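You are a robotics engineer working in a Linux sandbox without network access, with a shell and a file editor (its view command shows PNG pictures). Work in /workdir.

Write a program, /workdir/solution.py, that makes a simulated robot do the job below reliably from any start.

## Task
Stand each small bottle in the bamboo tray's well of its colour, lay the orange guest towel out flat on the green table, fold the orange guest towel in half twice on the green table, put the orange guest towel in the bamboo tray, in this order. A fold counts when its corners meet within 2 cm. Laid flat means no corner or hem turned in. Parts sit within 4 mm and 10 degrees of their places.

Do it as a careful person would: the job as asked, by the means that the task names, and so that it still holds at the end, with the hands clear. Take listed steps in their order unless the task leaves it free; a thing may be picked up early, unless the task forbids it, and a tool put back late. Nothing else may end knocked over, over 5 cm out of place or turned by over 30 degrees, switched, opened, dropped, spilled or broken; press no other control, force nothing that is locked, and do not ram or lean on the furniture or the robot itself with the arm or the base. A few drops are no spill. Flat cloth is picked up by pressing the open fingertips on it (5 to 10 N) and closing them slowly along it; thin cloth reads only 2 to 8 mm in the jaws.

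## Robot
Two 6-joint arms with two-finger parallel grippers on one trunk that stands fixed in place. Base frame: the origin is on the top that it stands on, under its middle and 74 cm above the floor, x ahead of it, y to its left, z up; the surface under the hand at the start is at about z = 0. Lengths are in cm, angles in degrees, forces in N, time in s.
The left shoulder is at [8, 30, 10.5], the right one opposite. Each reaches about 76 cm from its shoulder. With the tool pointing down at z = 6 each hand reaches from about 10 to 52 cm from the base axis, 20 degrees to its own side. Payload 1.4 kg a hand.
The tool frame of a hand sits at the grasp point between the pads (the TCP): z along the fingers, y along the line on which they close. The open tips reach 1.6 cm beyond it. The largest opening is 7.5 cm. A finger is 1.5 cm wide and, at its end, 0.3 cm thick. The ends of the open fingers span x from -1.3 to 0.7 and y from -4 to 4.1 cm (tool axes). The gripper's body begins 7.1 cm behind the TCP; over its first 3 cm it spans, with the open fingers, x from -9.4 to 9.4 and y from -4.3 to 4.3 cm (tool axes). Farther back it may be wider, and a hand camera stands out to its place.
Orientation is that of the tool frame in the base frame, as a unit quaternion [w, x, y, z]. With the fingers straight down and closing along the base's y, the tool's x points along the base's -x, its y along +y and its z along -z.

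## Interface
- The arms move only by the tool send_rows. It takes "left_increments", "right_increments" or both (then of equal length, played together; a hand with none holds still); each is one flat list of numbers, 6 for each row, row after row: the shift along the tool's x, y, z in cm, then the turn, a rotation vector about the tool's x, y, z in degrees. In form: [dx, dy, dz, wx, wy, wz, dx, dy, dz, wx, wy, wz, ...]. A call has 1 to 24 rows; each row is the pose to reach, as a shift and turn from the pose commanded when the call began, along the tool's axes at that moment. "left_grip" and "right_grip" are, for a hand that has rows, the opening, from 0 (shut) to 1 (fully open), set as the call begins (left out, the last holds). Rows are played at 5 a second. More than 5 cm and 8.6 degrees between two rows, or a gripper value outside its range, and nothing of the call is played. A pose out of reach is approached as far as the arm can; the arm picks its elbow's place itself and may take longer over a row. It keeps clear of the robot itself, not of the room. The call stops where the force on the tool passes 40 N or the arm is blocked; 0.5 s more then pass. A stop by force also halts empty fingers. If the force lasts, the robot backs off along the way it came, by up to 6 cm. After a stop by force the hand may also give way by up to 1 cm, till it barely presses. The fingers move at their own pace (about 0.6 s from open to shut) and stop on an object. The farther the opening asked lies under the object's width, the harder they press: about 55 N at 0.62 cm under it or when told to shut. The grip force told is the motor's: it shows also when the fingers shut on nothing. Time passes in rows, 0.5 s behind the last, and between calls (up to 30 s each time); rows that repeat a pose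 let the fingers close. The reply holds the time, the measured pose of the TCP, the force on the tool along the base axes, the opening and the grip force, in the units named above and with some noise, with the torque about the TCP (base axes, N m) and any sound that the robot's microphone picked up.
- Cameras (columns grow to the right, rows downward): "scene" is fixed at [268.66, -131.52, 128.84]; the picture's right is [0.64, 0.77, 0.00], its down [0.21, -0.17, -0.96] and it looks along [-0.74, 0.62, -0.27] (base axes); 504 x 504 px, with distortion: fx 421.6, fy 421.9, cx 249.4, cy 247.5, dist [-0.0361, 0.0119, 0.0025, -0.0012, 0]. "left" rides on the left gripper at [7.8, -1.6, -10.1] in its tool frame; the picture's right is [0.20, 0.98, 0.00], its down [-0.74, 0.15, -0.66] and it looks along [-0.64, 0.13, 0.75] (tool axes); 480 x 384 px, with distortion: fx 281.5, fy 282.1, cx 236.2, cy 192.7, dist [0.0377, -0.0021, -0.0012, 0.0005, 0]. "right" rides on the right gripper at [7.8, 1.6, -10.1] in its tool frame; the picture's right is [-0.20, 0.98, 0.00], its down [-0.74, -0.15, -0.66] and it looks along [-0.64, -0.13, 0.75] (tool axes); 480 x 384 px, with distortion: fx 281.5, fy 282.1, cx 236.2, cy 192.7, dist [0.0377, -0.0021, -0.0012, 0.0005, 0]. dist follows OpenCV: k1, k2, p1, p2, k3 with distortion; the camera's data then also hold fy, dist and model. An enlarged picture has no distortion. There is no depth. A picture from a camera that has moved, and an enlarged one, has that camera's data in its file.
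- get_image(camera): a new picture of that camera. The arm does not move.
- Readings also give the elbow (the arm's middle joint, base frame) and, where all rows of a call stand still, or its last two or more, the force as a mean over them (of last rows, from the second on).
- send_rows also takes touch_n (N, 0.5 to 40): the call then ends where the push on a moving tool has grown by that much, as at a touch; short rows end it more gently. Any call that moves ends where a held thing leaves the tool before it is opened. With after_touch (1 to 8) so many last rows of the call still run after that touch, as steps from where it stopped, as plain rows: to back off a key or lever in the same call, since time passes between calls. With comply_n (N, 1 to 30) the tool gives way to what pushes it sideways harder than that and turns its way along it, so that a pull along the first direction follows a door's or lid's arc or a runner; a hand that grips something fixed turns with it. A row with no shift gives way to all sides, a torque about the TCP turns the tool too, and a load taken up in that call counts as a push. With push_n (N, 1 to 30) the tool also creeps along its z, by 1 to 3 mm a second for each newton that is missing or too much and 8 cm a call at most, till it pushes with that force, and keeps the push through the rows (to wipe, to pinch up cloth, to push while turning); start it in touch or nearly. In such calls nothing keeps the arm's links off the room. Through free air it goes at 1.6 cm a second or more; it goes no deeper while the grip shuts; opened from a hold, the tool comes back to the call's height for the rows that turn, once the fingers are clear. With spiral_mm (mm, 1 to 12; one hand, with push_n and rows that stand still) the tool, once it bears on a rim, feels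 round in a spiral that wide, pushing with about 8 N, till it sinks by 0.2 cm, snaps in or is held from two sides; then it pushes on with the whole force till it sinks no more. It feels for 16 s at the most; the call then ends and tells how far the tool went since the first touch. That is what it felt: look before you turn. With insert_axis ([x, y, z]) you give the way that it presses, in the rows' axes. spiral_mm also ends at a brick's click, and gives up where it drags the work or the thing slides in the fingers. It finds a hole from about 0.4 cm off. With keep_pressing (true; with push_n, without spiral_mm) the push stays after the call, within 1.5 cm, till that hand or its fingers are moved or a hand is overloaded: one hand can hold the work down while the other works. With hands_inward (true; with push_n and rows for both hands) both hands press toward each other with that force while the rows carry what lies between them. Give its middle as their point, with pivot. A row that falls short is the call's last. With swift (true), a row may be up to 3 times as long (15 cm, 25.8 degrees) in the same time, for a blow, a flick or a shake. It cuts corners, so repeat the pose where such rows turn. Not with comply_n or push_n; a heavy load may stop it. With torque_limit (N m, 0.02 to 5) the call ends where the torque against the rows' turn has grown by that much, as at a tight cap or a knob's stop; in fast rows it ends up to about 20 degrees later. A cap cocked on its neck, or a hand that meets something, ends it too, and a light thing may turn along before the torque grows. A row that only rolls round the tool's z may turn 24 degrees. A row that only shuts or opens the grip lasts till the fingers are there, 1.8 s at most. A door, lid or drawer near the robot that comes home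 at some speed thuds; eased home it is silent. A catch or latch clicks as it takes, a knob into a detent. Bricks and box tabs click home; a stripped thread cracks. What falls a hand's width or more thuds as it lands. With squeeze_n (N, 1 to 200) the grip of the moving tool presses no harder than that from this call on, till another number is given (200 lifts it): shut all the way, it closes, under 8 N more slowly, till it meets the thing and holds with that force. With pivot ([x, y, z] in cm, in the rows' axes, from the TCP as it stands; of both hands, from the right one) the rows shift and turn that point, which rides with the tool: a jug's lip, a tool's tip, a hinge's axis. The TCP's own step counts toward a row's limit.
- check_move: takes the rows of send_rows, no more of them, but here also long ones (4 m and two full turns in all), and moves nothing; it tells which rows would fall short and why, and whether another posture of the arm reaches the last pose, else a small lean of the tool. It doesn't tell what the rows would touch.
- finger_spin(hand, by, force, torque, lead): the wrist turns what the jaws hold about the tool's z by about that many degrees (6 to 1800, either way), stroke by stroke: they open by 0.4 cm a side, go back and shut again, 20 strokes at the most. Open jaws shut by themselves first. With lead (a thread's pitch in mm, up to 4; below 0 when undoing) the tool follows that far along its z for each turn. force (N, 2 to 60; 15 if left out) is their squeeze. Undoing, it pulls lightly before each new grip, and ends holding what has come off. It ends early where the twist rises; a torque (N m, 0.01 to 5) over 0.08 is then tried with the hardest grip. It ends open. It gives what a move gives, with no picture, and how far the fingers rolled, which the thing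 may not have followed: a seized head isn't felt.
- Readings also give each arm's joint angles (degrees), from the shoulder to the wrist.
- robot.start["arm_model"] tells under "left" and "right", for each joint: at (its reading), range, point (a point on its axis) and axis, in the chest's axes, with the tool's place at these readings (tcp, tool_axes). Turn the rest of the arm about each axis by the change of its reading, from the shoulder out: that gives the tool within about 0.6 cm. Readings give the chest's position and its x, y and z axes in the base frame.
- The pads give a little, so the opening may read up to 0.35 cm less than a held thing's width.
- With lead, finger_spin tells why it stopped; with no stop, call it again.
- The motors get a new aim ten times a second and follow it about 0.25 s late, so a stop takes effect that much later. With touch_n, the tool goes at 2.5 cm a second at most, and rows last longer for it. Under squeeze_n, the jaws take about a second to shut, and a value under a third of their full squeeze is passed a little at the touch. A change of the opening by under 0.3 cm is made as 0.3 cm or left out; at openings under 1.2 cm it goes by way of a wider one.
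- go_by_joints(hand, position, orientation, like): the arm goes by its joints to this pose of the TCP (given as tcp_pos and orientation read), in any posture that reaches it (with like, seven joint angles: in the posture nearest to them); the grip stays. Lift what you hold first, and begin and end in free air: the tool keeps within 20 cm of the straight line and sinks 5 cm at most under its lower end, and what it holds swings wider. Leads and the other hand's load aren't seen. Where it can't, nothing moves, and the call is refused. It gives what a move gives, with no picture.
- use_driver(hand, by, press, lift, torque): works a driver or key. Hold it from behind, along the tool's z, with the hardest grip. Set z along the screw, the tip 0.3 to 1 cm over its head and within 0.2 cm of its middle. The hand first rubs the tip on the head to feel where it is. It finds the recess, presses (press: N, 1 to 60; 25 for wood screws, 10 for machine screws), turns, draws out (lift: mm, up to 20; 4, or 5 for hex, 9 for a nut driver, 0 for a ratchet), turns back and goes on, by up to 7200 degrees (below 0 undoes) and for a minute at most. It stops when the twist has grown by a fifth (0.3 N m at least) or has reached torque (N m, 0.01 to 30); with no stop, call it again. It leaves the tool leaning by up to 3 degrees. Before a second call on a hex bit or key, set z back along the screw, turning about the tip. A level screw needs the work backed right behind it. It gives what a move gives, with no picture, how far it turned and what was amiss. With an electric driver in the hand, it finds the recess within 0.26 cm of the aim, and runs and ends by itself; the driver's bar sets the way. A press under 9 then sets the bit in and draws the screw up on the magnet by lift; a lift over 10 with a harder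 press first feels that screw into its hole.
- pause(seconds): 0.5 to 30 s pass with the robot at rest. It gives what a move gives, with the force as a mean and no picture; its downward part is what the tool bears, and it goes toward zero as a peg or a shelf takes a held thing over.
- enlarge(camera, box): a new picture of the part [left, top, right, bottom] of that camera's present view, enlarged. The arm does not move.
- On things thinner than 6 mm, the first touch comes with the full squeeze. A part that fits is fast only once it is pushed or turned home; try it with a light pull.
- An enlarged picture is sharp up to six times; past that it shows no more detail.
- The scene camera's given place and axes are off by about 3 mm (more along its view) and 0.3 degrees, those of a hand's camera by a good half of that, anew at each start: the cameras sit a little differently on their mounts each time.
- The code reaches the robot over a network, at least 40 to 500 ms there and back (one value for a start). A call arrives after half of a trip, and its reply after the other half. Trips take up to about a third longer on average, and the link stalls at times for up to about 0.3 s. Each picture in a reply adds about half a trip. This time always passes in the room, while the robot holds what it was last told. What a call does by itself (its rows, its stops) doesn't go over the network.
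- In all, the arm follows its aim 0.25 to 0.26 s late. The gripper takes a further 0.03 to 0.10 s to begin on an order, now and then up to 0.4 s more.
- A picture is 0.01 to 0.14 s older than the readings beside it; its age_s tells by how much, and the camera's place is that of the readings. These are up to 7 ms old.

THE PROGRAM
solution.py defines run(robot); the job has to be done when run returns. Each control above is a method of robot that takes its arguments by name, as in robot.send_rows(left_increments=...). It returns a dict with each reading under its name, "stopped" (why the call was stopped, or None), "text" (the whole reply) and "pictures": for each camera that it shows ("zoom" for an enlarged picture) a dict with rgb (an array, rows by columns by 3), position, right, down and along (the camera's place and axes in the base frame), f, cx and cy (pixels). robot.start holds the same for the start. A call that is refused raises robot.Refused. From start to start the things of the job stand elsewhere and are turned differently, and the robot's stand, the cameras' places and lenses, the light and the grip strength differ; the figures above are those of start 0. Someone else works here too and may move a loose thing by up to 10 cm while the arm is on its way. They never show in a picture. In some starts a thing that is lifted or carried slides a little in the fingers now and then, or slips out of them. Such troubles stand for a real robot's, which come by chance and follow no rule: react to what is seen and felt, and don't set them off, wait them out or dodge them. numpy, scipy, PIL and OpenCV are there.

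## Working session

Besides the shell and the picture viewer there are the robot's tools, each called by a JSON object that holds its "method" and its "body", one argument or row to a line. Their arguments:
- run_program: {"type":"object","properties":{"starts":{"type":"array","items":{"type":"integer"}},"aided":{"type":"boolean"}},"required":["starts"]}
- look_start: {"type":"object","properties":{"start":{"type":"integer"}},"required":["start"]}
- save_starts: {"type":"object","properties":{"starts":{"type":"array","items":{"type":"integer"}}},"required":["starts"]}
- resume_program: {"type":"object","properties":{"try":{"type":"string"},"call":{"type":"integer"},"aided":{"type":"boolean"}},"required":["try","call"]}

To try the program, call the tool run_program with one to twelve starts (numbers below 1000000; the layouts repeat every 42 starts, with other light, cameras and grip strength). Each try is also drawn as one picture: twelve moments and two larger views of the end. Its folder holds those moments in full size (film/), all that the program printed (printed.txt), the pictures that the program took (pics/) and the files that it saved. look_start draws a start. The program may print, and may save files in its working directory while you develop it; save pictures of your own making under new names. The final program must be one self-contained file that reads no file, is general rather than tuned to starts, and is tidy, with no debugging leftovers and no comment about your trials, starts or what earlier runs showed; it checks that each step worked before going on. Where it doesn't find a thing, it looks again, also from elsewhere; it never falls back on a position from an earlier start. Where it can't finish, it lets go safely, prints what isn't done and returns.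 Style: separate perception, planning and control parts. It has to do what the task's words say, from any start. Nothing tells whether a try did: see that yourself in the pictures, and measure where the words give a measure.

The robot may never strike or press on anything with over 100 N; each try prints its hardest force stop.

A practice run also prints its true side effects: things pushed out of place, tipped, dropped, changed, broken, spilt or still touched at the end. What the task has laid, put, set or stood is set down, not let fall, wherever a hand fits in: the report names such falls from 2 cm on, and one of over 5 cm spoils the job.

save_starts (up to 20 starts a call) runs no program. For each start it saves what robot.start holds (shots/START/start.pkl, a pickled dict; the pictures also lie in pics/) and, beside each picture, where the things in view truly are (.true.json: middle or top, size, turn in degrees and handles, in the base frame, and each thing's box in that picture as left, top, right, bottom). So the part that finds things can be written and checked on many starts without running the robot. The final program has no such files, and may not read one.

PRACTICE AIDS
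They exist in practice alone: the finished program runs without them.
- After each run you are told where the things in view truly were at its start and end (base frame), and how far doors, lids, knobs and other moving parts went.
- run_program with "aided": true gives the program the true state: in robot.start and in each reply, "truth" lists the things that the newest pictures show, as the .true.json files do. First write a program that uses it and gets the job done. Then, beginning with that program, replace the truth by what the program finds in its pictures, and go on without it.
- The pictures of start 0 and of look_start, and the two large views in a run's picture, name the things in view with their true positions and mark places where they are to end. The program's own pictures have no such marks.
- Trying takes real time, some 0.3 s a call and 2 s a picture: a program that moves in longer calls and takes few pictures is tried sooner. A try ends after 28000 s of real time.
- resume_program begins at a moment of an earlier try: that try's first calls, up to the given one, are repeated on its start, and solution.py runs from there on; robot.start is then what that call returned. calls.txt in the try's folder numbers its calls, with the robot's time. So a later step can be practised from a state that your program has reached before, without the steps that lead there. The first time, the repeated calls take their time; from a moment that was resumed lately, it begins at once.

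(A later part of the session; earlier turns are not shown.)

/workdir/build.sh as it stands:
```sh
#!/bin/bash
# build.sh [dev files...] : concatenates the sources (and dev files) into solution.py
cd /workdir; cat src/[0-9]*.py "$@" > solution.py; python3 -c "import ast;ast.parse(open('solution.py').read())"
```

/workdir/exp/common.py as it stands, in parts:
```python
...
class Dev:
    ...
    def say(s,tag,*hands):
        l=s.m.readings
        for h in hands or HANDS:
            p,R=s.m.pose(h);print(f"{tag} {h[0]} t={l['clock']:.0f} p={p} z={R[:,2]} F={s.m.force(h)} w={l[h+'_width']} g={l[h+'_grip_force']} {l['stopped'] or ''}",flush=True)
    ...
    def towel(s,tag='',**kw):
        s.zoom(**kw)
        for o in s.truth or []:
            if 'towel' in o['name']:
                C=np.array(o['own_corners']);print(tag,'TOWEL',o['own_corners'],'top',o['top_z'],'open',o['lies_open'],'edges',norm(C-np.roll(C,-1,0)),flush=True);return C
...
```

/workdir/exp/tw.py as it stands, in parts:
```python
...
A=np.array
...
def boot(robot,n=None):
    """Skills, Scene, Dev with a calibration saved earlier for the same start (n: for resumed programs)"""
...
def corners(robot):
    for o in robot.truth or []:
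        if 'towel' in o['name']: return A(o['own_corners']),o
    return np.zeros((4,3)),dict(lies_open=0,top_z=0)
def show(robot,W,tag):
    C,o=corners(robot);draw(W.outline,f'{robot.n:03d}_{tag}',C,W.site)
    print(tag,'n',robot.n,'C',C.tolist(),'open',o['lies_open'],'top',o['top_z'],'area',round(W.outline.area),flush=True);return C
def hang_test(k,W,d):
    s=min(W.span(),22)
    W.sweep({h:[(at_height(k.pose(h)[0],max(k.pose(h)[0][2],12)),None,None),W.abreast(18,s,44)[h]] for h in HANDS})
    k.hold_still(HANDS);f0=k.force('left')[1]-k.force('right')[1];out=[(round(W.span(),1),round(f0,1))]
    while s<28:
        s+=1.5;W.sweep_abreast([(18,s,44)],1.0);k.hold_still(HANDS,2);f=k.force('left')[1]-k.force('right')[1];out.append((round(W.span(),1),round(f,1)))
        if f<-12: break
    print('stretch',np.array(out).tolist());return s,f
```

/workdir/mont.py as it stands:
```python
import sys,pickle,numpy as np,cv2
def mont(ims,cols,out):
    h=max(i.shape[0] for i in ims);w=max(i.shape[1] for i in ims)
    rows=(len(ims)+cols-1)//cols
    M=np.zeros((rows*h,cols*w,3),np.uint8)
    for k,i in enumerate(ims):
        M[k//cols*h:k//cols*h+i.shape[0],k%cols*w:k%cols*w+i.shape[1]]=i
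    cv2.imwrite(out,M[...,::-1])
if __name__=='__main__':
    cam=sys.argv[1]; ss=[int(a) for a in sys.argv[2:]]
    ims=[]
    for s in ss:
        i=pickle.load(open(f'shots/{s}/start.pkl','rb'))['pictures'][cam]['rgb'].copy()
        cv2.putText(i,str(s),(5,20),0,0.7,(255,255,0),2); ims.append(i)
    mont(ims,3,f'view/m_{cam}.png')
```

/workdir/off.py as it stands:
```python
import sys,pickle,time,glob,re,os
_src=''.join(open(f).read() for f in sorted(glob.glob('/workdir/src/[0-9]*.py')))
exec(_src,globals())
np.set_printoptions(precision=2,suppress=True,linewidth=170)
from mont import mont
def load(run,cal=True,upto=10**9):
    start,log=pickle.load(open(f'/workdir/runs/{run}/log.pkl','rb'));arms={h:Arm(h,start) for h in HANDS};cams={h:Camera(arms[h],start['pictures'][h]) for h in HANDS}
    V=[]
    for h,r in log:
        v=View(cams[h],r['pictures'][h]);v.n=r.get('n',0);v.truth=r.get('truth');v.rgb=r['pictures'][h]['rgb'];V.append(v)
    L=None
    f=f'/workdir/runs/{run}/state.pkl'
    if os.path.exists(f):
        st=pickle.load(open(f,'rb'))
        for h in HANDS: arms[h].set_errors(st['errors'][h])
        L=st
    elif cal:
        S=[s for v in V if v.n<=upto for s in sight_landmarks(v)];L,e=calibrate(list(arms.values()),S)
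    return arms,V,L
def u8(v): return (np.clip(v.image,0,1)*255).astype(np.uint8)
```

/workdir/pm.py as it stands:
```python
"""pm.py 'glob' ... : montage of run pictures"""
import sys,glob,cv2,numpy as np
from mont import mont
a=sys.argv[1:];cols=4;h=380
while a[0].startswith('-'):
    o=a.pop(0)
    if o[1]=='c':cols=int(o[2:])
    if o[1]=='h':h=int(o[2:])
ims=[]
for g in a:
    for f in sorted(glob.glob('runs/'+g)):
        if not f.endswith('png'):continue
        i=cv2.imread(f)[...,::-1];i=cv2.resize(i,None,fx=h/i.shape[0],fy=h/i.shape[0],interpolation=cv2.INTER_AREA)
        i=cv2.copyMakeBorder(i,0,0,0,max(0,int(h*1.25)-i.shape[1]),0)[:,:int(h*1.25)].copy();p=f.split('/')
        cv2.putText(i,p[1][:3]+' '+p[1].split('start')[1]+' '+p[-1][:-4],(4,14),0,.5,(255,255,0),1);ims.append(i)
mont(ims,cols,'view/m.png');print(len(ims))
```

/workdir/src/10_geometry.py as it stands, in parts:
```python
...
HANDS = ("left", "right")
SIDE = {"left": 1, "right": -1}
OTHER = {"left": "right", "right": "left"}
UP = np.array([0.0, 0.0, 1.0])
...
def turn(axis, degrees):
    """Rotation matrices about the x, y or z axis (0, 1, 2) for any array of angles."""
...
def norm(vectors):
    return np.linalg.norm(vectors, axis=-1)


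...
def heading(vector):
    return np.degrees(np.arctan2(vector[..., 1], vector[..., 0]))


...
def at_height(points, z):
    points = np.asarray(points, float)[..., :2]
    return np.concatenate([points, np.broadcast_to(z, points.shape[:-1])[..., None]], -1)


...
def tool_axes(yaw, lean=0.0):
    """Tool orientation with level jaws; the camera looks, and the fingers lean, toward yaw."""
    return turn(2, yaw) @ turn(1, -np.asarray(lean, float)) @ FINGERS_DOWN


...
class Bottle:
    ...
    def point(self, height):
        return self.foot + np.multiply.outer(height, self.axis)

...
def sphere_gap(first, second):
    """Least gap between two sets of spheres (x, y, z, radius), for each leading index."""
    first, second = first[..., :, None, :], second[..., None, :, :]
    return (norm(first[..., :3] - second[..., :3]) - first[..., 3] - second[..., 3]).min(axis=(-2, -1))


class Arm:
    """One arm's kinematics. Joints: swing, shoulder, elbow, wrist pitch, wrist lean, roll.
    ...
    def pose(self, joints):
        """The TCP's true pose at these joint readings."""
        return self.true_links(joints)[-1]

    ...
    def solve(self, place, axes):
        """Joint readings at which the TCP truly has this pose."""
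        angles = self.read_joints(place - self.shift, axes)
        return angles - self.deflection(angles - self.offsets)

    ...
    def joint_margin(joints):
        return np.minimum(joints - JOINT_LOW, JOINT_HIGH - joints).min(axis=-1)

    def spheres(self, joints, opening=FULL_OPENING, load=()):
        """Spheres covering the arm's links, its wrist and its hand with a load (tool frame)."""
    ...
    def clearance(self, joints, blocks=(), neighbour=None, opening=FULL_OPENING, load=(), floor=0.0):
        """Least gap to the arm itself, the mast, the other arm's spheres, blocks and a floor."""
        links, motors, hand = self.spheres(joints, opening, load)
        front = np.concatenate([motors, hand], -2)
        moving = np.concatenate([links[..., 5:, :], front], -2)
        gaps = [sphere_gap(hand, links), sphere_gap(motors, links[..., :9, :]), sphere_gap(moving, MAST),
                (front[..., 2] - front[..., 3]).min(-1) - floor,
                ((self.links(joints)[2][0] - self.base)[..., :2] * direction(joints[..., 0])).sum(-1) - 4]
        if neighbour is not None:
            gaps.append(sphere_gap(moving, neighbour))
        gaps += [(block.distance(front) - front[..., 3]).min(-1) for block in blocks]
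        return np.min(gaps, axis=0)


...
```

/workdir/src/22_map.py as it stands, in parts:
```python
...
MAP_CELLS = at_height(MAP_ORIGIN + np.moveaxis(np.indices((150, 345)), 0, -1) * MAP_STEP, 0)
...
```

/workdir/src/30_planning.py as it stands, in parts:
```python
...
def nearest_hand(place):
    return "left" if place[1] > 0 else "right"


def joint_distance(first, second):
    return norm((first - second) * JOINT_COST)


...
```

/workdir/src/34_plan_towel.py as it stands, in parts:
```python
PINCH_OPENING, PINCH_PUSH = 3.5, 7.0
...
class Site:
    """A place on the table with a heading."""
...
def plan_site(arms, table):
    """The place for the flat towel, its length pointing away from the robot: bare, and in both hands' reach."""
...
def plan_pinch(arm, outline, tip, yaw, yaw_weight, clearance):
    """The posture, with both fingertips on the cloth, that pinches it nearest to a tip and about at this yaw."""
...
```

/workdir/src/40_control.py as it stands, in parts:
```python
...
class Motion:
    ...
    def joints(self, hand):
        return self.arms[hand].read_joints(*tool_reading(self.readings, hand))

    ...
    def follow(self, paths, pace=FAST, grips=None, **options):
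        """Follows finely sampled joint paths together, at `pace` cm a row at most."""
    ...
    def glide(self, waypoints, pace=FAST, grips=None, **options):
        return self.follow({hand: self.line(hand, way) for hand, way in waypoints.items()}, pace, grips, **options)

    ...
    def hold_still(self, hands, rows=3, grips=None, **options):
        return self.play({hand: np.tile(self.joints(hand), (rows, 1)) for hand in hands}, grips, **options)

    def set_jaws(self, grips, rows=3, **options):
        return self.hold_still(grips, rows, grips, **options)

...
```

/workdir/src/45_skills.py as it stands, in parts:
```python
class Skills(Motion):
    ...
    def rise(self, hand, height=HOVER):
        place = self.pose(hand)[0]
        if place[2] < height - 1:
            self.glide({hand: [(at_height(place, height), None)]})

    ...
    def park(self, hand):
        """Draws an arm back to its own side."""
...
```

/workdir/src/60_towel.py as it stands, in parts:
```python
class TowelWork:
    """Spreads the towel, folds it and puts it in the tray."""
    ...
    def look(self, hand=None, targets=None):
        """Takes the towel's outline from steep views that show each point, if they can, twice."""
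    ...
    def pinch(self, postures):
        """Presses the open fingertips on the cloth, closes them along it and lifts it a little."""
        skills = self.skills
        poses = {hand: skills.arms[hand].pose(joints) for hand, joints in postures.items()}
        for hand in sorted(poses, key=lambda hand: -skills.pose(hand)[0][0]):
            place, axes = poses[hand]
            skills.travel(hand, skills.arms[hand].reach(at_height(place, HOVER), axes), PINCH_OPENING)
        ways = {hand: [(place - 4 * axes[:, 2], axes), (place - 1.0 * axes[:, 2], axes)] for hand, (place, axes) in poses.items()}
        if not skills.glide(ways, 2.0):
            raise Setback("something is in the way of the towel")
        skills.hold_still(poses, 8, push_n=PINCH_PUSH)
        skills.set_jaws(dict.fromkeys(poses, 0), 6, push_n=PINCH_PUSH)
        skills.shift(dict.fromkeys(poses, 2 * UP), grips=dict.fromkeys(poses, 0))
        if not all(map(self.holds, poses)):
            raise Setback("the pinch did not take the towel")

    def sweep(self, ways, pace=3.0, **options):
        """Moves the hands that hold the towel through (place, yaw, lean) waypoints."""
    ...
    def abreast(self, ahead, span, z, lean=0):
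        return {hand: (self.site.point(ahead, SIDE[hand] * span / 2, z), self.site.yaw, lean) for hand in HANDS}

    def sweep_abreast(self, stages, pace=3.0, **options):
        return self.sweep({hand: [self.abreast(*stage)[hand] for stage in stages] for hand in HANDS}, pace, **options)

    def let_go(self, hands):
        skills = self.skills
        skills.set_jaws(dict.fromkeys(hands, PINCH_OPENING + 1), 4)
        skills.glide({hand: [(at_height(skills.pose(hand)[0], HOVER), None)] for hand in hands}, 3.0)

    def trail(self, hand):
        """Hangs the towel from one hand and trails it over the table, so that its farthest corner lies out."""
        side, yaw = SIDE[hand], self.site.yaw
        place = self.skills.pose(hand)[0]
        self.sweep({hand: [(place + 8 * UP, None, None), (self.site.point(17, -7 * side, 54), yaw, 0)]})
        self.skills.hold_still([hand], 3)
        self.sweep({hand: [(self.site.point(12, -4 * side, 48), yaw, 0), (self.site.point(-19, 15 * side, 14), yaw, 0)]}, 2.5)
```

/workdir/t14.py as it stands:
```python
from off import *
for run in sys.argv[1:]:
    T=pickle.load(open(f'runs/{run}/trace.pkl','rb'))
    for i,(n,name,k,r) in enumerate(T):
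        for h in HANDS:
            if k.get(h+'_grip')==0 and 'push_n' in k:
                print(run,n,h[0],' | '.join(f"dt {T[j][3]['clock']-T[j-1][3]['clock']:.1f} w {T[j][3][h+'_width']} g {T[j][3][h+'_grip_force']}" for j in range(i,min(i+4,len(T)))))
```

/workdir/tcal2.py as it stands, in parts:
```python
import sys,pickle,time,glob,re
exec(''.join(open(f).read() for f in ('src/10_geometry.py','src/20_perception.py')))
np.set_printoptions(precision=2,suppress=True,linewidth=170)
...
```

```bash
cd /workdir && python3 - <<'E'
def sub(f,a,b):
    s=open(f).read();assert s.count(a)>=1,(f,a);open(f,'w').write(s.replace(a,b))
sub('src/10_geometry.py','gaps.append(sphere_gap(moving, neighbour))','gaps.append(sphere_gap(moving, neighbour) - 1.0)')
sub('src/60_towel.py','''        skills.hold_still(poses, 8, push_n=PINCH_PUSH)
        skills.set_jaws(dict.fromkeys(poses, 0), 6, push_n=PINCH_PUSH)
''','''        down = {"insert_axis": (-UP @ poses[hand][1]).tolist()} if len(poses) == 1 else {}
        skills.hold_still(poses, 8, push_n=PINCH_PUSH, **down)
        skills.set_jaws(dict.fromkeys(poses, 0), 12, push_n=PINCH_PUSH, **down)
''')
sub('src/60_towel.py','''        self.sweep({hand: [(place + 8 * UP, None, None), (self.site.point(17, -7 * side, 54), yaw, 0)]})
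        self.skills.hold_still([hand], 3)
        self.sweep({hand: [(self.site.point(12, -4 * side, 48), yaw, 0), (self.site.point(-19, 15 * side, 14), yaw, 0)]}, 2.5)
''','''        self.sweep({hand: [(place + 8 * UP, None, None), (self.site.point(14, -7 * side, 54), yaw, 0)]})
        self.skills.hold_still([hand], 3)
        self.sweep({hand: [(self.site.point(9, -4 * side, 49), yaw, 0), (self.site.point(-17, 17 * side, 22), yaw, 0)]}, 2.5)

    def make_room(self, hand, tip):
        """Turns the hand that holds the towel out of the way of the other one, which is to pinch at a tip."""
        skills = self.skills
        goal = plan_room(skills.arms[hand], skills.joints(hand), tip, self.clearance(hand))
        path = np.linspace(skills.joints(hand), goal, 20)
        places, axes = skills.arms[hand].pose(path)
        skills.follow({hand: skills.arms[hand].solve(np.linspace(places[0], places[-1], 20), axes)}, 2.0)
''')
open('src/34_plan_towel.py','a').write('''

def plan_room(arm, joints, tip, clearance, count=3000):
    """A posture with the TCP about where it is, and the wrist far from above a tip."""
    random, place = np.random.default_rng(0), arm.pose(joints)[0]
    axes = turn(2, random.uniform(0, 360, count)) @ turn(1, random.uniform(0, 45, count)) @ tool_axes(random.uniform(0, 360, count))
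    tries = arm.solve(np.tile(place, (count, 1)), axes)
    tries = np.vstack([joints, tries[Arm.joint_margin(tries) > 5]])
    tries = tries[(clearance(np.linspace(joints, tries, 4)[1:]) > min(1.0, clearance(joints) - 0.1)).all(axis=0)]
    front = np.concatenate(arm.spheres(tries, 0.5)[1:], axis=1)
    gaps = (norm(front[..., :2] - tip) - front[..., 3]).min(axis=1)
    return tries[(np.minimum(gaps, 15) - joint_distance(tries, joints) / 60).argmax()]
''')
E
cat > exp/e9.py <<'E'
def o_pts(o): return o.border[::25]
def take(k,W,d,h,tip,yaw,w):
    global PINCH_OPENING
    for op in (3.5,4.5,5.5):
        PINCH_OPENING=op
        try:
            W.pinch({h:plan_pinch(k.arms[h],W.outline,tip,yaw,w,W.clearance(h))});d.say('got',h);break
        except Setback as e:
            print('miss',op,e);d.say('miss',h);k.set_jaws({h:op});k.rise(h)
    PINCH_OPENING=3.5
@guarded
def run(robot):
    k,sc,d=boot(robot);W=TowelWork(k,sc);sc.bottles={}
    W.site=plan_site(k.arms.values(),sc.table) if 0 else Site(*SITES[d.n])
    k.park('left');k.park('right')
    o=W.look(targets=MAP_CELLS[sc.table.towel][::40]);show(robot,W,'heap')
    c=o.corners[0];h=nearest_hand(c.tip+[0,2]);g=OTHER[h]
    if h!=nearest_hand(W.site.centre): k.park(g)
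    take(k,W,d,h,c.tip,0,0.02)
    W.trail(h)
    for it in range(3):
        o=W.look(g);show(robot,W,'trail');P=k.pose(h)[0]
        D=A([norm(at_height(c.tip,0)-P) for c in o.corners]);print([(c.tip.round(1).tolist(),round(float(c.doubt),1),round(x,1)) for c,x in zip(o.corners[:6],D.tolist())])
        fl=[c for c,x in zip(o.corners,D) if 18<x<28.5 and c.doubt<2.5 and it]
        if fl: c=fl[0];yaw=heading((P[:2]-c.tip)*SIDE[h])-90;w=.1;W.make_room(h,c.tip)
        else: c=max(o.corners,key=lambda c:norm(c.tip-P[:2])-c.doubt/2);yaw=0;w=.02
        take(k,W,d,g,c.tip,yaw,w)
        if fl:
            s,f=hang_test(k,W,d)
            if f<-12: break
        else: W.sweep({h:[(at_height(k.pose(h)[0],max(k.pose(h)[0][2],12)),None,None),W.abreast(20,30,40)[h]] for h in HANDS})
        W.sweep_abreast([(20,37,40),(16,37,33),(-6,37,13),(-14,37,10)],2.5)
        k.glide({h:[(at_height(k.pose(h)[0],6),None)]});W.let_go([h]);h,g=g,h
    else: return
    s-=3;print('short',robot.n,s);d.towel('hang',c=(45,W.site.centre[1],22))
    W.sweep_abreast([(23,s,43),(19,s,39),(-14,s,6),(-20.5,s,2.6)],2.0);d.towel('laid');W.let_go(HANDS)
    k.park(OTHER[nearest_hand(W.site.centre)]);W.look();show(robot,W,'flat')
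SITES={17:(A([31.5,0]),0),14:(A([34.5,-5.5]),0),3:(A([31,0]),0),8:(A([31,-1]),0),1:(A([31,-4.5]),-3),26:(A([29.5,-5]),-9)}
E
sed -i 's/    s=min(W.span(),22)/    s=min(W.span(),19)/' exp/tw.py
./build.sh exp/common.py exp/tw.py exp/e9.py
```

```text
(no output)
```

{"method": "run_program", "body": {
  "starts": [17,14,3,8,1,26],
  "aided": true
}}

```text
start 17: the program ran to its end; ended at 124 s after 52 calls; force stops 0; side effects: guest towel is still touched; picture: runs/026_start17/film.png
truly, at the start (base frame, cm): bamboo tray middle [39.7, 30.5, 1.3], turned 91.0 degrees; small hand cream bottle middle [39.3, -33.1, 4.3], turned 93.0 degrees; small bath foam bottle middle [48.9, -38.8, 4.3], turned 93.0 degrees; small shower gel bottle middle [45.5, -32.8, 4.3], turned 93.0 degrees; small sun lotion bottle middle [36.5, -39.5, 4.3], turned 93.0 degrees; small pillow mist bottle middle [42.7, -39.1, 4.3], turned 93.0 degrees; orange guest towel middle [40.5, -2.4, 2.0], its own corners [[37.7, -11.3, 0.3], [45.3, 0.7, 0.3], [49.2, 5.9, 2.8], [32.4, -10.0, 0.3]], 27% lying open; green table top [28.0, 0.0, 0.0], turned 90.0 degrees; bamboo tray top [42.4, 30.6, 0.6], turned 91.0 degrees; small grey tray middle [42.6, -36.0, 0.7], turned 93.0 degrees
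truly, at the end (base frame, cm): bamboo tray middle [39.7, 30.5, 1.3], turned 91.0 degrees; small hand cream bottle middle [39.3, -33.1, 4.3], turned 93.0 degrees; small bath foam bottle middle [48.9, -38.8, 4.3], turned 93.0 degrees; small shower gel bottle middle [45.5, -32.8, 4.3], turned 93.0 degrees; small sun lotion bottle middle [36.5, -39.5, 4.3], turned 93.0 degrees; small pillow mist bottle middle [42.7, -39.1, 4.3], turned 93.0 degrees; orange guest towel middle [23.7, -0.9, 1.2], its own corners [[32.9, -20.9, 1.2], [33.0, 20.5, 2.6], [19.5, 19.5, 1.5], [23.6, -14.6, 7.0]], 69% lying open; green table top [28.0, 0.0, 0.0], turned 90.0 degrees; bamboo tray top [42.4, 30.6, 0.6], turned 91.0 degrees; small grey tray middle [42.6, -36.0, 0.7], turned 93.0 degrees
heap n 10 C [[37.7, -11.3, 0.3], [45.3, 0.7, 0.3], [49.2, 5.9, 2.8], [32.4, -10.0, 0.3]] open 0.27 top 6.8 area 314
got l t=39 p=[46.66  7.43  3.74] z=[ 0.04 -0.07 -1.  ] F=[-4.3  1.7 -0.8] w=0.35 g=53.7 
trail n 29 C [[44.0, -1.4, 0.3], [7.1, 17.6, 0.5], [16.4, 16.7, 18.7], [39.1, -3.2, 2.7]] open 0.3 top 21.0 area 415
[([32.1, -7.0], 0.7, 36.3), ([15.3, 23.7], 4.1, 23.1), ([7.0, 18.0], 4.6, 23.3), ([44.8, -1.9], 14.9, 41.3)]
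got r t=76 p=[32.07 -4.27  3.53] z=[ 0. -0. -1.] F=[1.3 0.8 0.2] w=0.33 g=54.3 
trail n 45 C [[35.6, -21.5, 1.1], [32.8, 20.9, 2.9], [19.3, 19.7, 1.6], [23.8, -20.3, 6.4]] open 0.68 top 9.2 area 847
[([12.3, 19.8], 0.8, 39.2), ([35.5, -21.7], 1.2, 20.8), ([33.8, 21.4], 2.2, 43.4), ([23.4, 20.5], 3.3, 39.9), ([16.4, 20.4], 3.9, 39.4), ([17.1, -24.8], 4.4, 12.3)]
got l t=124 p=[ 33.78 -18.29   3.11] z=[-0.24 -0.54 -0.81] F=[-1.5  1.6 -0.2] w=0.33 g=53.5 
left [20. 19. 17. 16. 15. 13. 12. 10.  8.  6.  3.  8.  6.  3.  8.  5.  2.  7.  4.  9.  6.  3.  8.  5.  9.  5.  7.  8.  8.  8.  6.  4.  8.  4.  6.  8.  9.  9.  9.  8.  7.  6.
  3.  8.  6.  3.  7.  4.  8.] [ 2.2  2.3  2.3  2.3  2.3  2.3  2.3  2.3  2.3  2.3  2.3  2.5  2.5  2.5  2.7  2.7  2.6  2.9  2.9  3.2  3.1  3.1  3.4  3.3  3.4  2.7  1.7  1.2  1.5  0.8  0.2 -0.1  0.
  0.3  0.1  0.5  1.3  1.8  2.8  3.6  3.7  3.7  3.7  3.7  3.7  3.7  3.7  3.7  3.7]
FAILED 52 Setback('no clear way for the left hand with the towel') ['run:1842', 'hang_test:1808', 'sweep:1654']

start 14: the program ran to its end; ended at 232 s after 100 calls; force stops 0; side effects: none; picture: runs/026_start14/film.png
truly, at the start (base frame, cm): bamboo tray middle [41.9, 22.9, 1.3], turned 91.0 degrees; small hand cream bottle middle [38.6, -32.3, 4.3], turned 72.0 degrees; small bath foam bottle middle [45.5, -41.1, 4.3], turned 72.0 degrees; small shower gel bottle middle [44.5, -34.2, 4.3], turned 72.0 degrees; small sun lotion bottle middle [33.7, -37.2, 4.3], turned 72.0 degrees; small pillow mist bottle middle [39.6, -39.1, 4.3], turned 72.0 degrees; orange guest towel middle [40.5, -7.4, 2.0], its own corners [[37.7, -16.3, 0.3], [45.3, -4.3, 0.3], [49.2, 0.9, 2.8], [32.4, -15.0, 0.3]], 27% lying open; green table top [28.0, -5.0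, 0.0], turned 90.0 degrees; bamboo tray top [44.6, 23.0, 0.6], turned 91.0 degrees; small grey tray middle [40.6, -36.2, 0.7], turned 72.0 degrees
truly, at the end (base frame, cm): bamboo tray middle [41.9, 22.9, 1.3], turned 91.0 degrees; small hand cream bottle middle [38.6, -32.3, 4.3], turned 72.0 degrees; small bath foam bottle middle [45.5, -41.1, 4.3], turned 72.0 degrees; small shower gel bottle middle [44.5, -34.2, 4.3], turned 72.0 degrees; small sun lotion bottle middle [33.7, -37.2, 4.3], turned 72.0 degrees; small pillow mist bottle middle [39.6, -39.1, 4.3], turned 72.0 degrees; orange guest towel middle [27.6, -3.8, 0.8], its own corners [[50.4, -9.2, 0.6], [14.9, -20.5, 2.7], [22.1, 1.6, 3.7], [37.8, 3.0, 0.3]], 63% lying open; green table top [28.0, -5.0, 0.0], turned 90.0 degrees; bamboo tray top [44.6, 23.0, 0.6], turned 91.0 degrees; small grey tray middle [40.6, -36.2, 0.7], turned 72.0 degrees; sugar lumps carton middle [25.4, 33.9, -25.0], turned 90.0 degrees
heap n 9 C [[37.7, -16.3, 0.3], [45.3, -4.3, 0.3], [49.2, 0.9, 2.8], [32.4, -15.0, 0.3]] open 0.27 top 6.8 area 317
got l t=34 p=[45.7   2.79  3.45] z=[ 0.1  -0.09 -0.99] F=[-1.3  1.  -0.9] w=0.39 g=51.0 
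trail n 24 C [[41.8, -10.1, 0.6], [28.2, 9.0, 3.9], [21.6, 11.0, 19.1], [37.5, -4.3, 1.9]] open 0.36 top 21.1 area 505
[([41.6, -10.0], 0.6, 38.1), ([13.1, 23.3], 4.8, 25.5), ([30.3, -13.2], 5.2, 34.5), ([10.6, 17.5], 5.3, 23.8), ([27.8, 14.5], 5.4, 24.0), ([27.5, -11.8], 41.0, 32.7)]
got r t=72 p=[39.08 -8.07  3.05] z=[-0.  0. -1.] F=[ 0.   0.5 -1.3] w=0.35 g=50.8 
trail n 43 C [[22.5, -23.5, 7.5], [36.8, 7.7, 0.3], [21.1, 17.6, 2.3], [18.3, -19.8, 9.3]] open 0.44 top 9.3 area 533
[([33.6, 9.3], 2.4, 36.4), ([36.7, 7.8], 2.8, 36.3), ([20.4, 16.3], 4.1, 40.9), ([30.3, 9.5], 4.7, 35.5), ([16.3, 14.1], 5.5, 39.0), ([21.8, -28.0], 8.4, 10.9)]
STOPPED 48 stopped in row 4 (left hand): the held thing left the tool; the commanded pose is now the 
miss 3.5 the pinch did not take the towel
miss l t=118 p=[19.64 13.79  4.16] z=[-0.01 -0.   -1.  ] F=[-1.1  0.7 -0.9] w=0.0 g=20.6 stopped in row 4 (left hand): the held thing left the tool; the commanded pose is now the measured one
got l t=134 p=[18.91 13.84  4.12] z=[-0.  0. -1.] F=[ 0.7 -1.3 -0.9] w=0.27 g=50.9 
trail n 69 C [[21.0, -28.0, 2.3], [42.7, 4.3, 0.3], [22.9, 15.4, 7.4], [18.9, -21.2, 5.4]] open 0.49 top 9.5 area 481
[([42.2, 4.5], 0.8, 24.6), ([16.4, -22.9], 2.1, 36.8), ([22.5, -17.2], 2.9, 31.1), ([29.9, -13.7], 3.9, 29.2), ([25.1, -14.6], 5.3, 28.9), ([32.0, 12.4], 6.1, 14.8)]
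got r t=185 p=[39.01  3.97  3.12] z=[ 0.07  0.12 -0.99] F=[ 0.1  0.6 -0.2] w=0.74 g=12.2 
stretch [[18.8, -0.6], [20.4, -1.0], [21.7, -1.5], [22.9, -4.6], [23.7, -9.0], [24.6, -15.6]]
short 87 23.5
hang TOWEL [[51.3, -9.5, 6.0], [55.3, -17.6, 44.1], [56.0, 5.4, 42.4], [47.0, 7.4, 13.0]] top 47.7 open 0.11 edges [39.16 23.07 30.81 18.79]
laid TOWEL [[50.3, -9.2, 0.6], [16.0, -18.7, 1.1], [18.8, 4.7, 0.9], [38.0, 3.0, 0.3]] top 2.7 open 0.6 edges [35.59 23.57 19.28 17.33]
flat n 100 C [[50.4, -9.2, 0.6], [14.9, -20.5, 2.7], [22.1, 1.6, 3.7], [37.8, 3.0, 0.3]] open 0.63 top 4.2 area 778

start 3: the program ran to its end; ended at 225 s after 101 calls; force stops 0; side effects: guest towel is still touched; picture: runs/026_start3/film.png
truly, at the start (base frame, cm): bamboo tray middle [42.1, 35.1, 1.3], turned 85.0 degrees; small hand cream bottle middle [33.5, -27.5, 4.3], turned 100.0 degrees; small bath foam bottle middle [43.7, -32.1, 4.3], turned 100.0 degrees; small shower gel bottle middle [39.6, -26.5, 4.3], turned 100.0 degrees; small sun lotion bottle middle [31.5, -34.2, 4.3], turned 100.0 degrees; small pillow mist bottle middle [37.6, -33.1, 4.3], turned 100.0 degrees; orange guest towel middle [40.5, 2.6, 2.0], its own corners [[37.7, -6.3, 0.3], [45.3, 5.7, 0.3], [49.2, 10.9, 2.8], [32.4, -5.0, 0.3]], 27% lying open; bamboo tray top [44.8, 34.9, 0.6], turned 85.0 degrees; small grey tray middle [37.1, -30.1, 0.7], turned 100.0 degrees; rosehip tea tin middle [25.4, 36.0, -26.6], turned 90.0 degrees; sugar lumps carton middle [25.4, 43.9, -25.0], turned 90.0 degrees
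truly, at the end (base frame, cm): bamboo tray middle [42.1, 35.1, 1.3], turned 85.0 degrees; small sun lotion bottle middle [31.5, -34.2, 4.3], turned 100.0 degrees; small pillow mist bottle middle [37.6, -33.1, 4.3], turned 100.0 degrees; orange guest towel middle [17.4, -2.6, 2.0], its own corners [[29.9, 13.5, 0.5], [16.8, -13.9, 3.7], [26.9, -17.6, 0.6], [11.8, 20.1, 1.3]], 48% lying open; green table top [28.0, 5.0, 0.0], turned 90.0 degrees; bamboo tray top [44.8, 34.9, 0.6], turned 85.0 degrees; small grey tray middle [37.1, -30.1, 0.7], turned 100.0 degrees; divider tray middle [14.0, -26.0, -29.5], turned 90.0 degrees; breakfast caddy middle [14.0, 5.0, -22.2], turned 90.0 degrees; rosehip tea tin middle [25.4, 36.0, -26.6], turned 90.0 degrees
heap n 10 C [[37.7, -6.3, 0.3], [45.3, 5.7, 0.3], [49.2, 10.9, 2.8], [32.4, -5.0, 0.3]] open 0.27 top 6.8 area 324
got l t=39 p=[47.71 13.09  3.15] z=[ 0. -0. -1.] F=[ 0.7  0.  -1.6] w=0.27 g=54.6 
trail n 32 C [[43.0, -10.0, 0.6], [19.3, 21.6, 0.3], [14.6, 15.6, 19.6], [24.4, -4.1, 0.3]] open 0.31 top 21.0 area 373
[([23.3, -4.3], 2.0, 31.4), ([20.5, 31.3], 4.5, 27.1), ([14.1, 31.6], 5.5, 26.6), ([43.0, -9.6], 11.2, 44.4), ([22.3, 27.9], 11.9, 25.9)]
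miss 3.5 the pinch did not take the towel
miss r t=83 p=[39.17 -7.48  3.28] z=[-0.02 -0.02 -1.  ] F=[ 0.5 -0.4 -1. ] w=0.0 g=37.3 
got r t=101 p=[37.85 -7.58  3.4 ] z=[-0.05 -0.02 -1.  ] F=[ 0.2 -0.4 -1.3] w=0.27 g=55.5 
trail n 58 C [[21.8, -20.6, 7.7], [35.0, 8.6, 0.3], [13.2, 20.3, 3.5], [38.1, -11.7, 1.1]] open 0.59 top 9.0 area 731
[([34.9, 8.5], 0.7, 33.2), ([38.1, -12.2], 1.2, 23.8), ([19.1, 19.3], 4.5, 38.4), ([17.6, -27.8], 5.2, 14.1), ([13.5, -22.3], 5.9, 11.5), ([11.2, 20.9], 21.1, 40.4)]
got l t=150 p=[ 34.9  -11.5    3.34] z=[ 0.12 -0.25 -0.96] F=[-1.7  1.8 -0.2] w=0.45 g=9.8 
stretch [[18.7, -0.8], [20.2, -0.9], [21.9, 0.3], [23.5, -0.8], [24.9, -1.3], [26.4, -2.8], [27.2, -4.1]]
trail n 91 C [[26.8, 7.6, 1.8], [36.4, 0.0, 0.3], [49.4, 5.1, 1.1], [18.4, 20.1, 6.4]] open 0.6 top 9.1 area 757
[([49.3, 5.1], 0.7, 36.2), ([12.0, 19.1], 2.5, 11.3), ([42.8, -9.2], 3.3, 39.1), ([31.9, -9.7], 5.3, 33.5), ([35.2, -10.1], 5.4, 35.5)]
got r t=210 p=[40.92 -7.05  3.12] z=[-0.02 -0.01 -1.  ] F=[-3.2 -1.9 -0.4] w=0.69 g=10.6

start 8: the program ran to its end; ended at 238 s after 88 calls; force stops 0; side effects: guest towel is still touched; picture: runs/026_start8/film.png
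truly, at the start (base frame, cm): bamboo tray middle [33.5, 27.9, 1.3], turned 91.0 degrees; small hand cream bottle middle [39.2, -31.8, 4.3], turned 106.0 degrees; small bath foam bottle middle [49.9, -35.2, 4.3], turned 106.0 degrees; small shower gel bottle middle [45.2, -30.1, 4.3], turned 106.0 degrees; small sun lotion bottle middle [38.0, -38.6, 4.3], turned 106.0 degrees; small pillow mist bottle middle [43.9, -36.9, 4.3], turned 106.0 degrees; orange guest towel middle [40.5, -7.4, 2.0], its own corners [[37.7, -16.3, 0.3], [45.3, -4.3, 0.3], [49.2, 0.9, 2.8], [32.4, -15.0, 0.3]], 27% lying open; green table top [28.0, -5.0, 0.0], turned 90.0 degrees; bamboo tray top [36.2, 27.9, 0.6], turned 91.0 degrees; small grey tray middle [43.1, -33.9, 0.7], turned 106.0 degrees
truly, at the end (base frame, cm): bamboo tray middle [33.5, 28.0, 1.3], turned 91.0 degrees; small hand cream bottle middle [39.2, -31.8, 4.3], turned 106.0 degrees; small bath foam bottle middle [49.9, -35.2, 4.3], turned 106.0 degrees; small shower gel bottle middle [45.2, -30.1, 4.3], turned 106.0 degrees; small sun lotion bottle middle [38.0, -38.6, 4.3], turned 106.0 degrees; small pillow mist bottle middle [43.9, -36.9, 4.3], turned 106.0 degrees; orange guest towel middle [21.9, 1.6, 1.8], its own corners [[35.3, -15.8, 0.4], [25.4, 25.6, 1.3], [8.0, 17.5, 0.3], [21.0, -19.3, 11.3]], 63% lying open; green table top [28.0, -5.0, 0.0], turned 90.0 degrees; bamboo tray top [36.2, 28.0, 0.6], turned 91.0 degrees; small grey tray middle [43.1, -33.9, 0.7], turned 106.0 degrees
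heap n 9 C [[37.7, -16.3, 0.3], [45.3, -4.3, 0.3], [49.2, 0.9, 2.8], [32.4, -15.0, 0.3]] open 0.27 top 6.8 area 311
got l t=42 p=[45.85  1.14  3.62] z=[ 0.1  -0.11 -0.99] F=[-2.7  2.2 -0.8] w=0.51 g=13.6 
trail n 30 C [[40.2, -3.3, 0.8], [7.1, 14.3, 0.5], [16.6, 16.5, 19.8], [37.1, -0.4, 3.1]] open 0.29 top 21.5 area 396
[([40.1, -3.2], 1.1, 38.8), ([28.4, -8.2], 2.4, 35.3), ([15.6, 24.1], 3.4, 23.6), ([6.7, 14.4], 4.6, 23.3), ([23.3, 18.9], 15.5, 24.0)]
miss 3.5 the pinch did not take the towel
miss r t=93 p=[36.94 -2.8   3.42] z=[-0.01  0.   -1.  ] F=[-0.5  0.2 -0.1] w=0.0 g=42.2 
got r t=114 p=[36.43 -2.53  3.43] z=[-0.    0.01 -1.  ] F=[-0.1  1.3 -0.1] w=0.72 g=12.4 
trail n 56 C [[19.4, -20.3, 6.9], [33.5, 12.2, 0.3], [18.7, 21.0, 4.4], [19.1, -18.6, 9.4]] open 0.5 top 9.7 area 588
[([33.5, 12.2], 0.7, 36.6), ([23.3, 17.1], 3.9, 37.9), ([12.1, 16.5], 6.1, 37.2), ([16.8, -26.3], 6.4, 12.5), ([18.3, 22.6], 7.5, 42.8), ([19.6, -22.5], 7.9, 11.0)]
miss 3.5 the left hand can't get there
miss l t=146 p=[45.35  8.21 19.05] z=[ 0.08 -0.53 -0.84] F=[ 1.61 -0.13  0.4 ] w=7.47 g=0.0 
miss 4.5 the left hand can't get there
miss l t=149 p=[45.34  8.2  19.13] z=[ 0.08 -0.53 -0.85] F=[-0.59  0.19 -0.5 ] w=3.48 g=0.1 
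got l t=171 p=[21.15 15.81  3.85] z=[-0.01 -0.01 -1.  ] F=[-0.1 -0.5 -1.1] w=0.48 g=54.2 
trail n 78 C [[16.8, -23.2, 3.5], [24.2, 17.0, 2.8], [6.0, 18.0, 5.8], [19.5, -18.9, 3.9]] open 0.37 top 10.6 area 502
[([20.0, -20.7], 1.5, 38.3), ([5.8, 17.0], 3.2, 15.2), ([14.9, -23.2], 5.9, 40.6), ([19.1, 23.0], 9.1, 12.2), ([24.7, 18.5], 11.1, 12.6), ([14.8, 22.7], 14.2, 12.1)]
got r t=221 p=[ 14.27 -20.19   4.73] z=[-0.    0.01 -1.  ] F=[ 1.  -0.5 -0.5] w=0.27 g=19.0

start 1: the program ran to its end; ended at 179 s after 88 calls; force stops 0; side effects: none; picture: runs/026_start1/film.png
truly, at the start (base frame, cm): bamboo tray middle [37.5, 28.3, 1.3], turned 102.0 degrees; small hand cream bottle middle [42.3, -31.2, 4.3], turned 75.0 degrees; small bath foam bottle middle [49.6, -39.6, 4.3], turned 75.0 degrees; small shower gel bottle middle [48.3, -32.8, 4.3], turned 75.0 degrees; small sun lotion bottle middle [37.7, -36.3, 4.3], turned 75.0 degrees; small pillow mist bottle middle [43.7, -38.0, 4.3], turned 75.0 degrees; orange guest towel middle [40.5, -7.4, 2.0], its own corners [[37.7, -16.3, 0.3], [45.3, -4.3, 0.3], [49.2, 0.9, 2.8], [32.4, -15.0, 0.3]], 27% lying open; green table top [28.0, -5.0, 0.0], turned 90.0 degrees; bamboo tray top [40.2, 28.8, 0.6], turned 102.0 degrees; small grey tray middle [44.5, -35.0, 0.7], turned 75.0 degrees
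truly, at the end (base frame, cm): bamboo tray middle [37.5, 28.3, 1.3], turned 102.0 degrees; small hand cream bottle middle [42.3, -31.2, 4.3], turned 75.0 degrees; small bath foam bottle middle [49.6, -39.6, 4.3], turned 75.0 degrees; small shower gel bottle middle [48.3, -32.8, 4.3], turned 75.0 degrees; small sun lotion bottle middle [37.7, -36.3, 4.3], turned 75.0 degrees; small pillow mist bottle middle [43.7, -38.0, 4.3], turned 75.0 degrees; orange guest towel middle [20.8, -4.9, 0.6], its own corners [[14.4, -15.9, 0.9], [35.2, -22.8, 0.3], [43.1, 3.8, 0.4], [12.5, 10.7, 1.4]], 75% lying open; green table top [28.0, -5.0, 0.0], turned 90.0 degrees; bamboo tray top [40.2, 28.8, 0.6], turned 102.0 degrees; small grey tray middle [44.5, -35.0, 0.7], turned 75.0 degrees
heap n 9 C [[37.7, -16.3, 0.3], [45.3, -4.3, 0.3], [49.2, 0.9, 2.8], [32.4, -15.0, 0.3]] open 0.27 top 6.8 area 315
got l t=34 p=[46.13  2.59  3.73] z=[ 0.07 -0.12 -0.99] F=[-3.6  2.2 -1.1] w=0.55 g=7.4 
trail n 27 C [[38.6, -15.0, 1.9], [12.7, 14.2, 0.3], [17.7, 11.9, 18.7], [18.1, 1.1, 0.3]] open 0.33 top 20.8 area 420
[([10.7, 17.7], 2.6, 22.8), ([38.5, -14.4], 3.1, 41.7), ([16.5, 20.9], 3.7, 23.3), ([18.0, 0.6], 5.2, 24.9)]
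STOPPED 32 stopped in row 4 (right hand): the held thing left the tool; the commanded pose is now the
miss 3.5 the pinch did not take the towel
miss r t=69 p=[ 37.29 -12.05   3.34] z=[ 0.    0.01 -1.  ] F=[1.1 0.5 0.7] w=0.0 g=39.7 stopped in row 4 (right hand): the held thing left the tool; the commanded pose is now the measured one
got r t=87 p=[ 37.47 -11.33   3.33] z=[ 0.  0. -1.] F=[-1.2  0.2 -1.3] w=0.59 g=5.7 
trail n 50 C [[20.0, -23.7, 6.7], [23.9, 7.8, 0.3], [21.4, 13.4, 0.8], [31.4, -14.7, 1.0]] open 0.49 top 9.0 area 690
[([31.3, -14.9], 1.0, 18.9), ([26.6, 9.8], 2.5, 34.6), ([13.3, 15.5], 3.9, 38.9), ([17.3, -30.5], 5.7, 13.0), ([19.9, 14.3], 5.9, 37.6), ([8.4, -20.2], 6.2, 12.9)]
got l t=130 p=[ 28.07 -14.13   3.62] z=[ 0.09 -0.19 -0.98] F=[-1.5  2.2 -0.8] w=0.35 g=51.7 
stretch [[15.8, 1.0], [16.7, -0.7], [18.4, -0.7], [19.7, -1.7], [21.2, -0.4], [22.4, -0.1], [23.4, -5.1], [24.1, -12.6]]
short 73 22.826786785057106
hang TOWEL [[52.4, -18.0, 46.2], [45.0, -19.9, 9.1], [45.2, 4.5, 4.3], [52.3, 5.7, 41.9]] top 46.2 open 0.13 edges [37.88 24.87 38.28 24.09]
laid TOWEL [[15.0, -16.0, 1.2], [35.4, -22.9, 0.3], [43.3, 3.8, 0.4], [12.0, 9.2, 1.1]] top 2.5 open 0.72 edges [21.55 27.84 31.77 25.38]
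flat n 88 C [[14.4, -15.9, 0.9], [35.2, -22.8, 0.3], [43.1, 3.8, 0.4], [12.5, 10.7, 1.4]] open 0.75 top 3.6 area 931

start 26: the program ran to its end; ended at 33 s after 16 calls; force stops 0; side effects: guest towel is still touched; picture: runs/026_start26/film.png
truly, at the start (base frame, cm): bamboo tray middle [36.6, 25.8, 1.3], turned 94.0 degrees; small hand cream bottle middle [32.5, -37.8, 4.3], turned 89.0 degrees; small bath foam bottle middle [41.7, -44.1, 4.3], turned 89.0 degrees; small shower gel bottle middle [38.7, -37.8, 4.3], turned 89.0 degrees; small sun lotion bottle middle [29.3, -43.9, 4.3], turned 89.0 degrees; small pillow mist bottle middle [35.5, -44.0, 4.3], turned 89.0 degrees; orange guest towel middle [35.5, -12.4, 2.0], its own corners [[32.7, -21.3, 0.3], [40.3, -9.3, 0.3], [44.2, -4.1, 2.8], [27.4, -20.0, 0.3]], 27% lying open; green table top [23.0, -10.0, 0.0], turned 90.0 degrees; bamboo tray top [39.3, 26.0, 0.6], turned 94.0 degrees; small grey tray middle [35.5, -40.9, 0.7], turned 89.0 degrees
truly, at the end (base frame, cm): bamboo tray middle [36.6, 25.8, 1.3], turned 94.0 degrees; small hand cream bottle middle [32.5, -37.8, 4.3], turned 89.0 degrees; small bath foam bottle middle [41.7, -44.1, 4.3], turned 89.0 degrees; small shower gel bottle middle [38.7, -37.8, 4.3], turned 89.0 degrees; small sun lotion bottle middle [29.3, -43.9, 4.3], turned 89.0 degrees; small pillow mist bottle middle [35.5, -44.0, 4.3], turned 89.0 degrees; orange guest towel middle [43.6, 1.9, 29.0], its own corners [[41.1, 6.3, 4.2], [40.0, 6.1, 33.6], [47.4, 1.6, 53.1], [50.1, -0.3, 13.0]], 10% lying open; green table top [23.0, -10.0, 0.0], turned 90.0 degrees; bamboo tray top [39.3, 26.0, 0.6], turned 94.0 degrees
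heap n 9 C [[32.7, -21.3, 0.3], [40.3, -9.3, 0.3], [44.2, -4.1, 2.8], [27.4, -20.0, 0.3]] open 0.27 top 6.8 area 307
got r t=28 p=[41.91 -2.06  3.39] z=[ 0.07  0.02 -1.  ] F=[-3.7 -3.4 -1.4] w=0.46 g=55.1 
right [ 5.  4.  4.  4.  3.  2.  9.  9.  8.  8.  7.  7.  6.  5.  5.  4.  3.  9.  9.  8.  7.  7.  6.  5.  4.  2.  9.  8.  6.  5.  4.  3.  3.  3.  3.  3.  2.  3.  2.  2.  2.  2.
  3.  3.  2.  2.  2. -2. -4.] [3.7 3.7 3.7 3.7 3.7 3.7 3.7 3.7 3.7 3.7 3.7 3.7 3.7 3.7 3.7 3.7 3.7 3.7 3.7 3.7 3.7 3.7 3.7 3.7 3.7 3.7 3.7 3.7 3.7 3.7 3.7 3.7 3.7 3.7 3.7 3.7 3.7 3.7 3.7 3.7 3.7 3.7
 3.7 3.6 3.6 3.6 2.2 2.3 2.4]
FAILED 16 Setback('no clear way for the right hand with the towel') ['run:1833', 'trail:1680', 'sweep:1654']
```

```bash
cd /workdir && python3 pm.py -c5 -h330 '026_start17/pics/o_*[lt].png' '026_start14/pics/o_*[lt].png' '026_start3/pics/o_*[lt].png' '026_start8/pics/o_*[lt].png' '026_start1/pics/o_*[lt].png' '026_start14/pics/*zoom*' '026_start1/pics/*zoom*'; python3 t14.py 026_start{17,14,3,8,1}
```

```text
19
026_start17 16 l dt 4.2 w 0.35 g 54.2 | dt 1.4 w 0.35 g 53.7 | dt 4.9 w 0.33 g 54.2 | dt 1.2 w 0.33 g 53.8
026_start17 33 r dt 4.2 w 0.35 g 53.9 | dt 1.4 w 0.33 g 54.3 | dt 4.7 w 0.24 g 53.8 | dt 5.3 w 0.2 g 53.4
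026_start17 51 l dt 7.8 w 0.55 g 6.0 | dt 1.4 w 0.33 g 53.5
026_start14 14 l dt 4.4 w 0.43 g 50.1 | dt 1.5 w 0.39 g 51.0 | dt 5.0 w 0.39 g 51.2 | dt 1.4 w 0.39 g 51.4
026_start14 28 r dt 4.4 w 0.35 g 51.1 | dt 1.5 w 0.35 g 50.8 | dt 4.7 w 0.35 g 51.3 | dt 5.5 w 0.35 g 50.6
026_start14 47 l dt 7.9 w 0.0 g 20.1 | dt 1.5 w 0.0 g 20.6 | dt 1.6 w 3.51 g 0.0 | dt 1.8 w 3.51 g 0.0
026_start14 54 l dt 4.6 w 0.31 g 51.3 | dt 1.6 w 0.27 g 50.9 | dt 4.8 w 0.27 g 50.9 | dt 5.4 w 0.27 g 50.7
026_start14 74 r dt 8.0 w 0.78 g 12.6 | dt 1.6 w 0.74 g 12.2 | dt 5.1 w 0.35 g 51.3 | dt 1.3 w 0.35 g 50.9
026_start3 16 l dt 4.0 w 0.27 g 54.8 | dt 1.4 w 0.27 g 54.6 | dt 4.8 w 0.24 g 55.2 | dt 1.2 w 0.24 g 55.3
026_start3 36 r dt 4.0 w 0.0 g 37.0 | dt 1.4 w 0.0 g 37.3 | dt 1.4 w 3.51 g 0.0 | dt 1.6 w 3.51 g 0.0
026_start3 43 r dt 7.7 w 0.57 g 6.9 | dt 1.9 w 0.27 g 55.5 | dt 4.5 w 0.27 g 54.8 | dt 5.3 w 0.27 g 54.8
026_start3 63 l dt 7.8 w 0.45 g 10.4 | dt 1.4 w 0.45 g 9.8 | dt 4.9 w 0.42 g 8.2 | dt 1.2 w 0.42 g 8.3
026_start3 95 r dt 7.8 w 0.72 g 12.5 | dt 1.4 w 0.69 g 10.6 | dt 4.6 w 0.66 g 8.6 | dt 5.3 w 0.6 g 5.5
026_start8 14 l dt 8.2 w 0.51 g 14.7 | dt 1.8 w 0.51 g 13.6 | dt 5.0 w 0.48 g 12.7 | dt 1.6 w 0.48 g 12.4
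026_start8 34 r dt 4.2 w 0.0 g 41.9 | dt 1.8 w 0.0 g 42.2 | dt 1.8 w 3.51 g 0.0 | dt 2.0 w 3.51 g 0.0
026_start8 41 r dt 8.2 w 0.75 g 12.7 | dt 1.8 w 0.72 g 12.4 | dt 5.1 w 0.72 g 11.7 | dt 5.8 w 0.72 g 11.9
026_start8 63 l dt 5.0 w 0.48 g 54.3 | dt 1.8 w 0.48 g 54.2 | dt 5.2 w 0.48 g 53.9 | dt 5.7 w 0.48 g 54.3
026_start8 82 r dt 8.2 w 0.3 g 20.6 | dt 1.8 w 0.27 g 19.0 | dt 5.2 w 0.27 g 18.5 | dt 5.8 w 0.27 g 18.4
026_start1 14 l dt 7.8 w 0.59 g 9.2 | dt 1.4 w 0.55 g 7.4 | dt 4.8 w 0.53 g 5.5 | dt 1.2 w 0.53 g 5.6
026_start1 31 r dt 3.8 w 0.0 g 40.1 | dt 1.4 w 0.0 g 39.7 | dt 1.4 w 3.5 g 0.0 | dt 1.6 w 3.5 g 0.0
026_start1 38 r dt 7.8 w 0.62 g 6.5 | dt 1.4 w 0.59 g 5.7 | dt 4.4 w 0.37 g 52.0 | dt 5.2 w 0.37 g 51.9
026_start1 56 l dt 4.4 w 0.35 g 52.2 | dt 1.4 w 0.35 g 51.7 | dt 5.3 w 0.33 g 51.9 | dt 1.2 w 0.33 g 52.4
```

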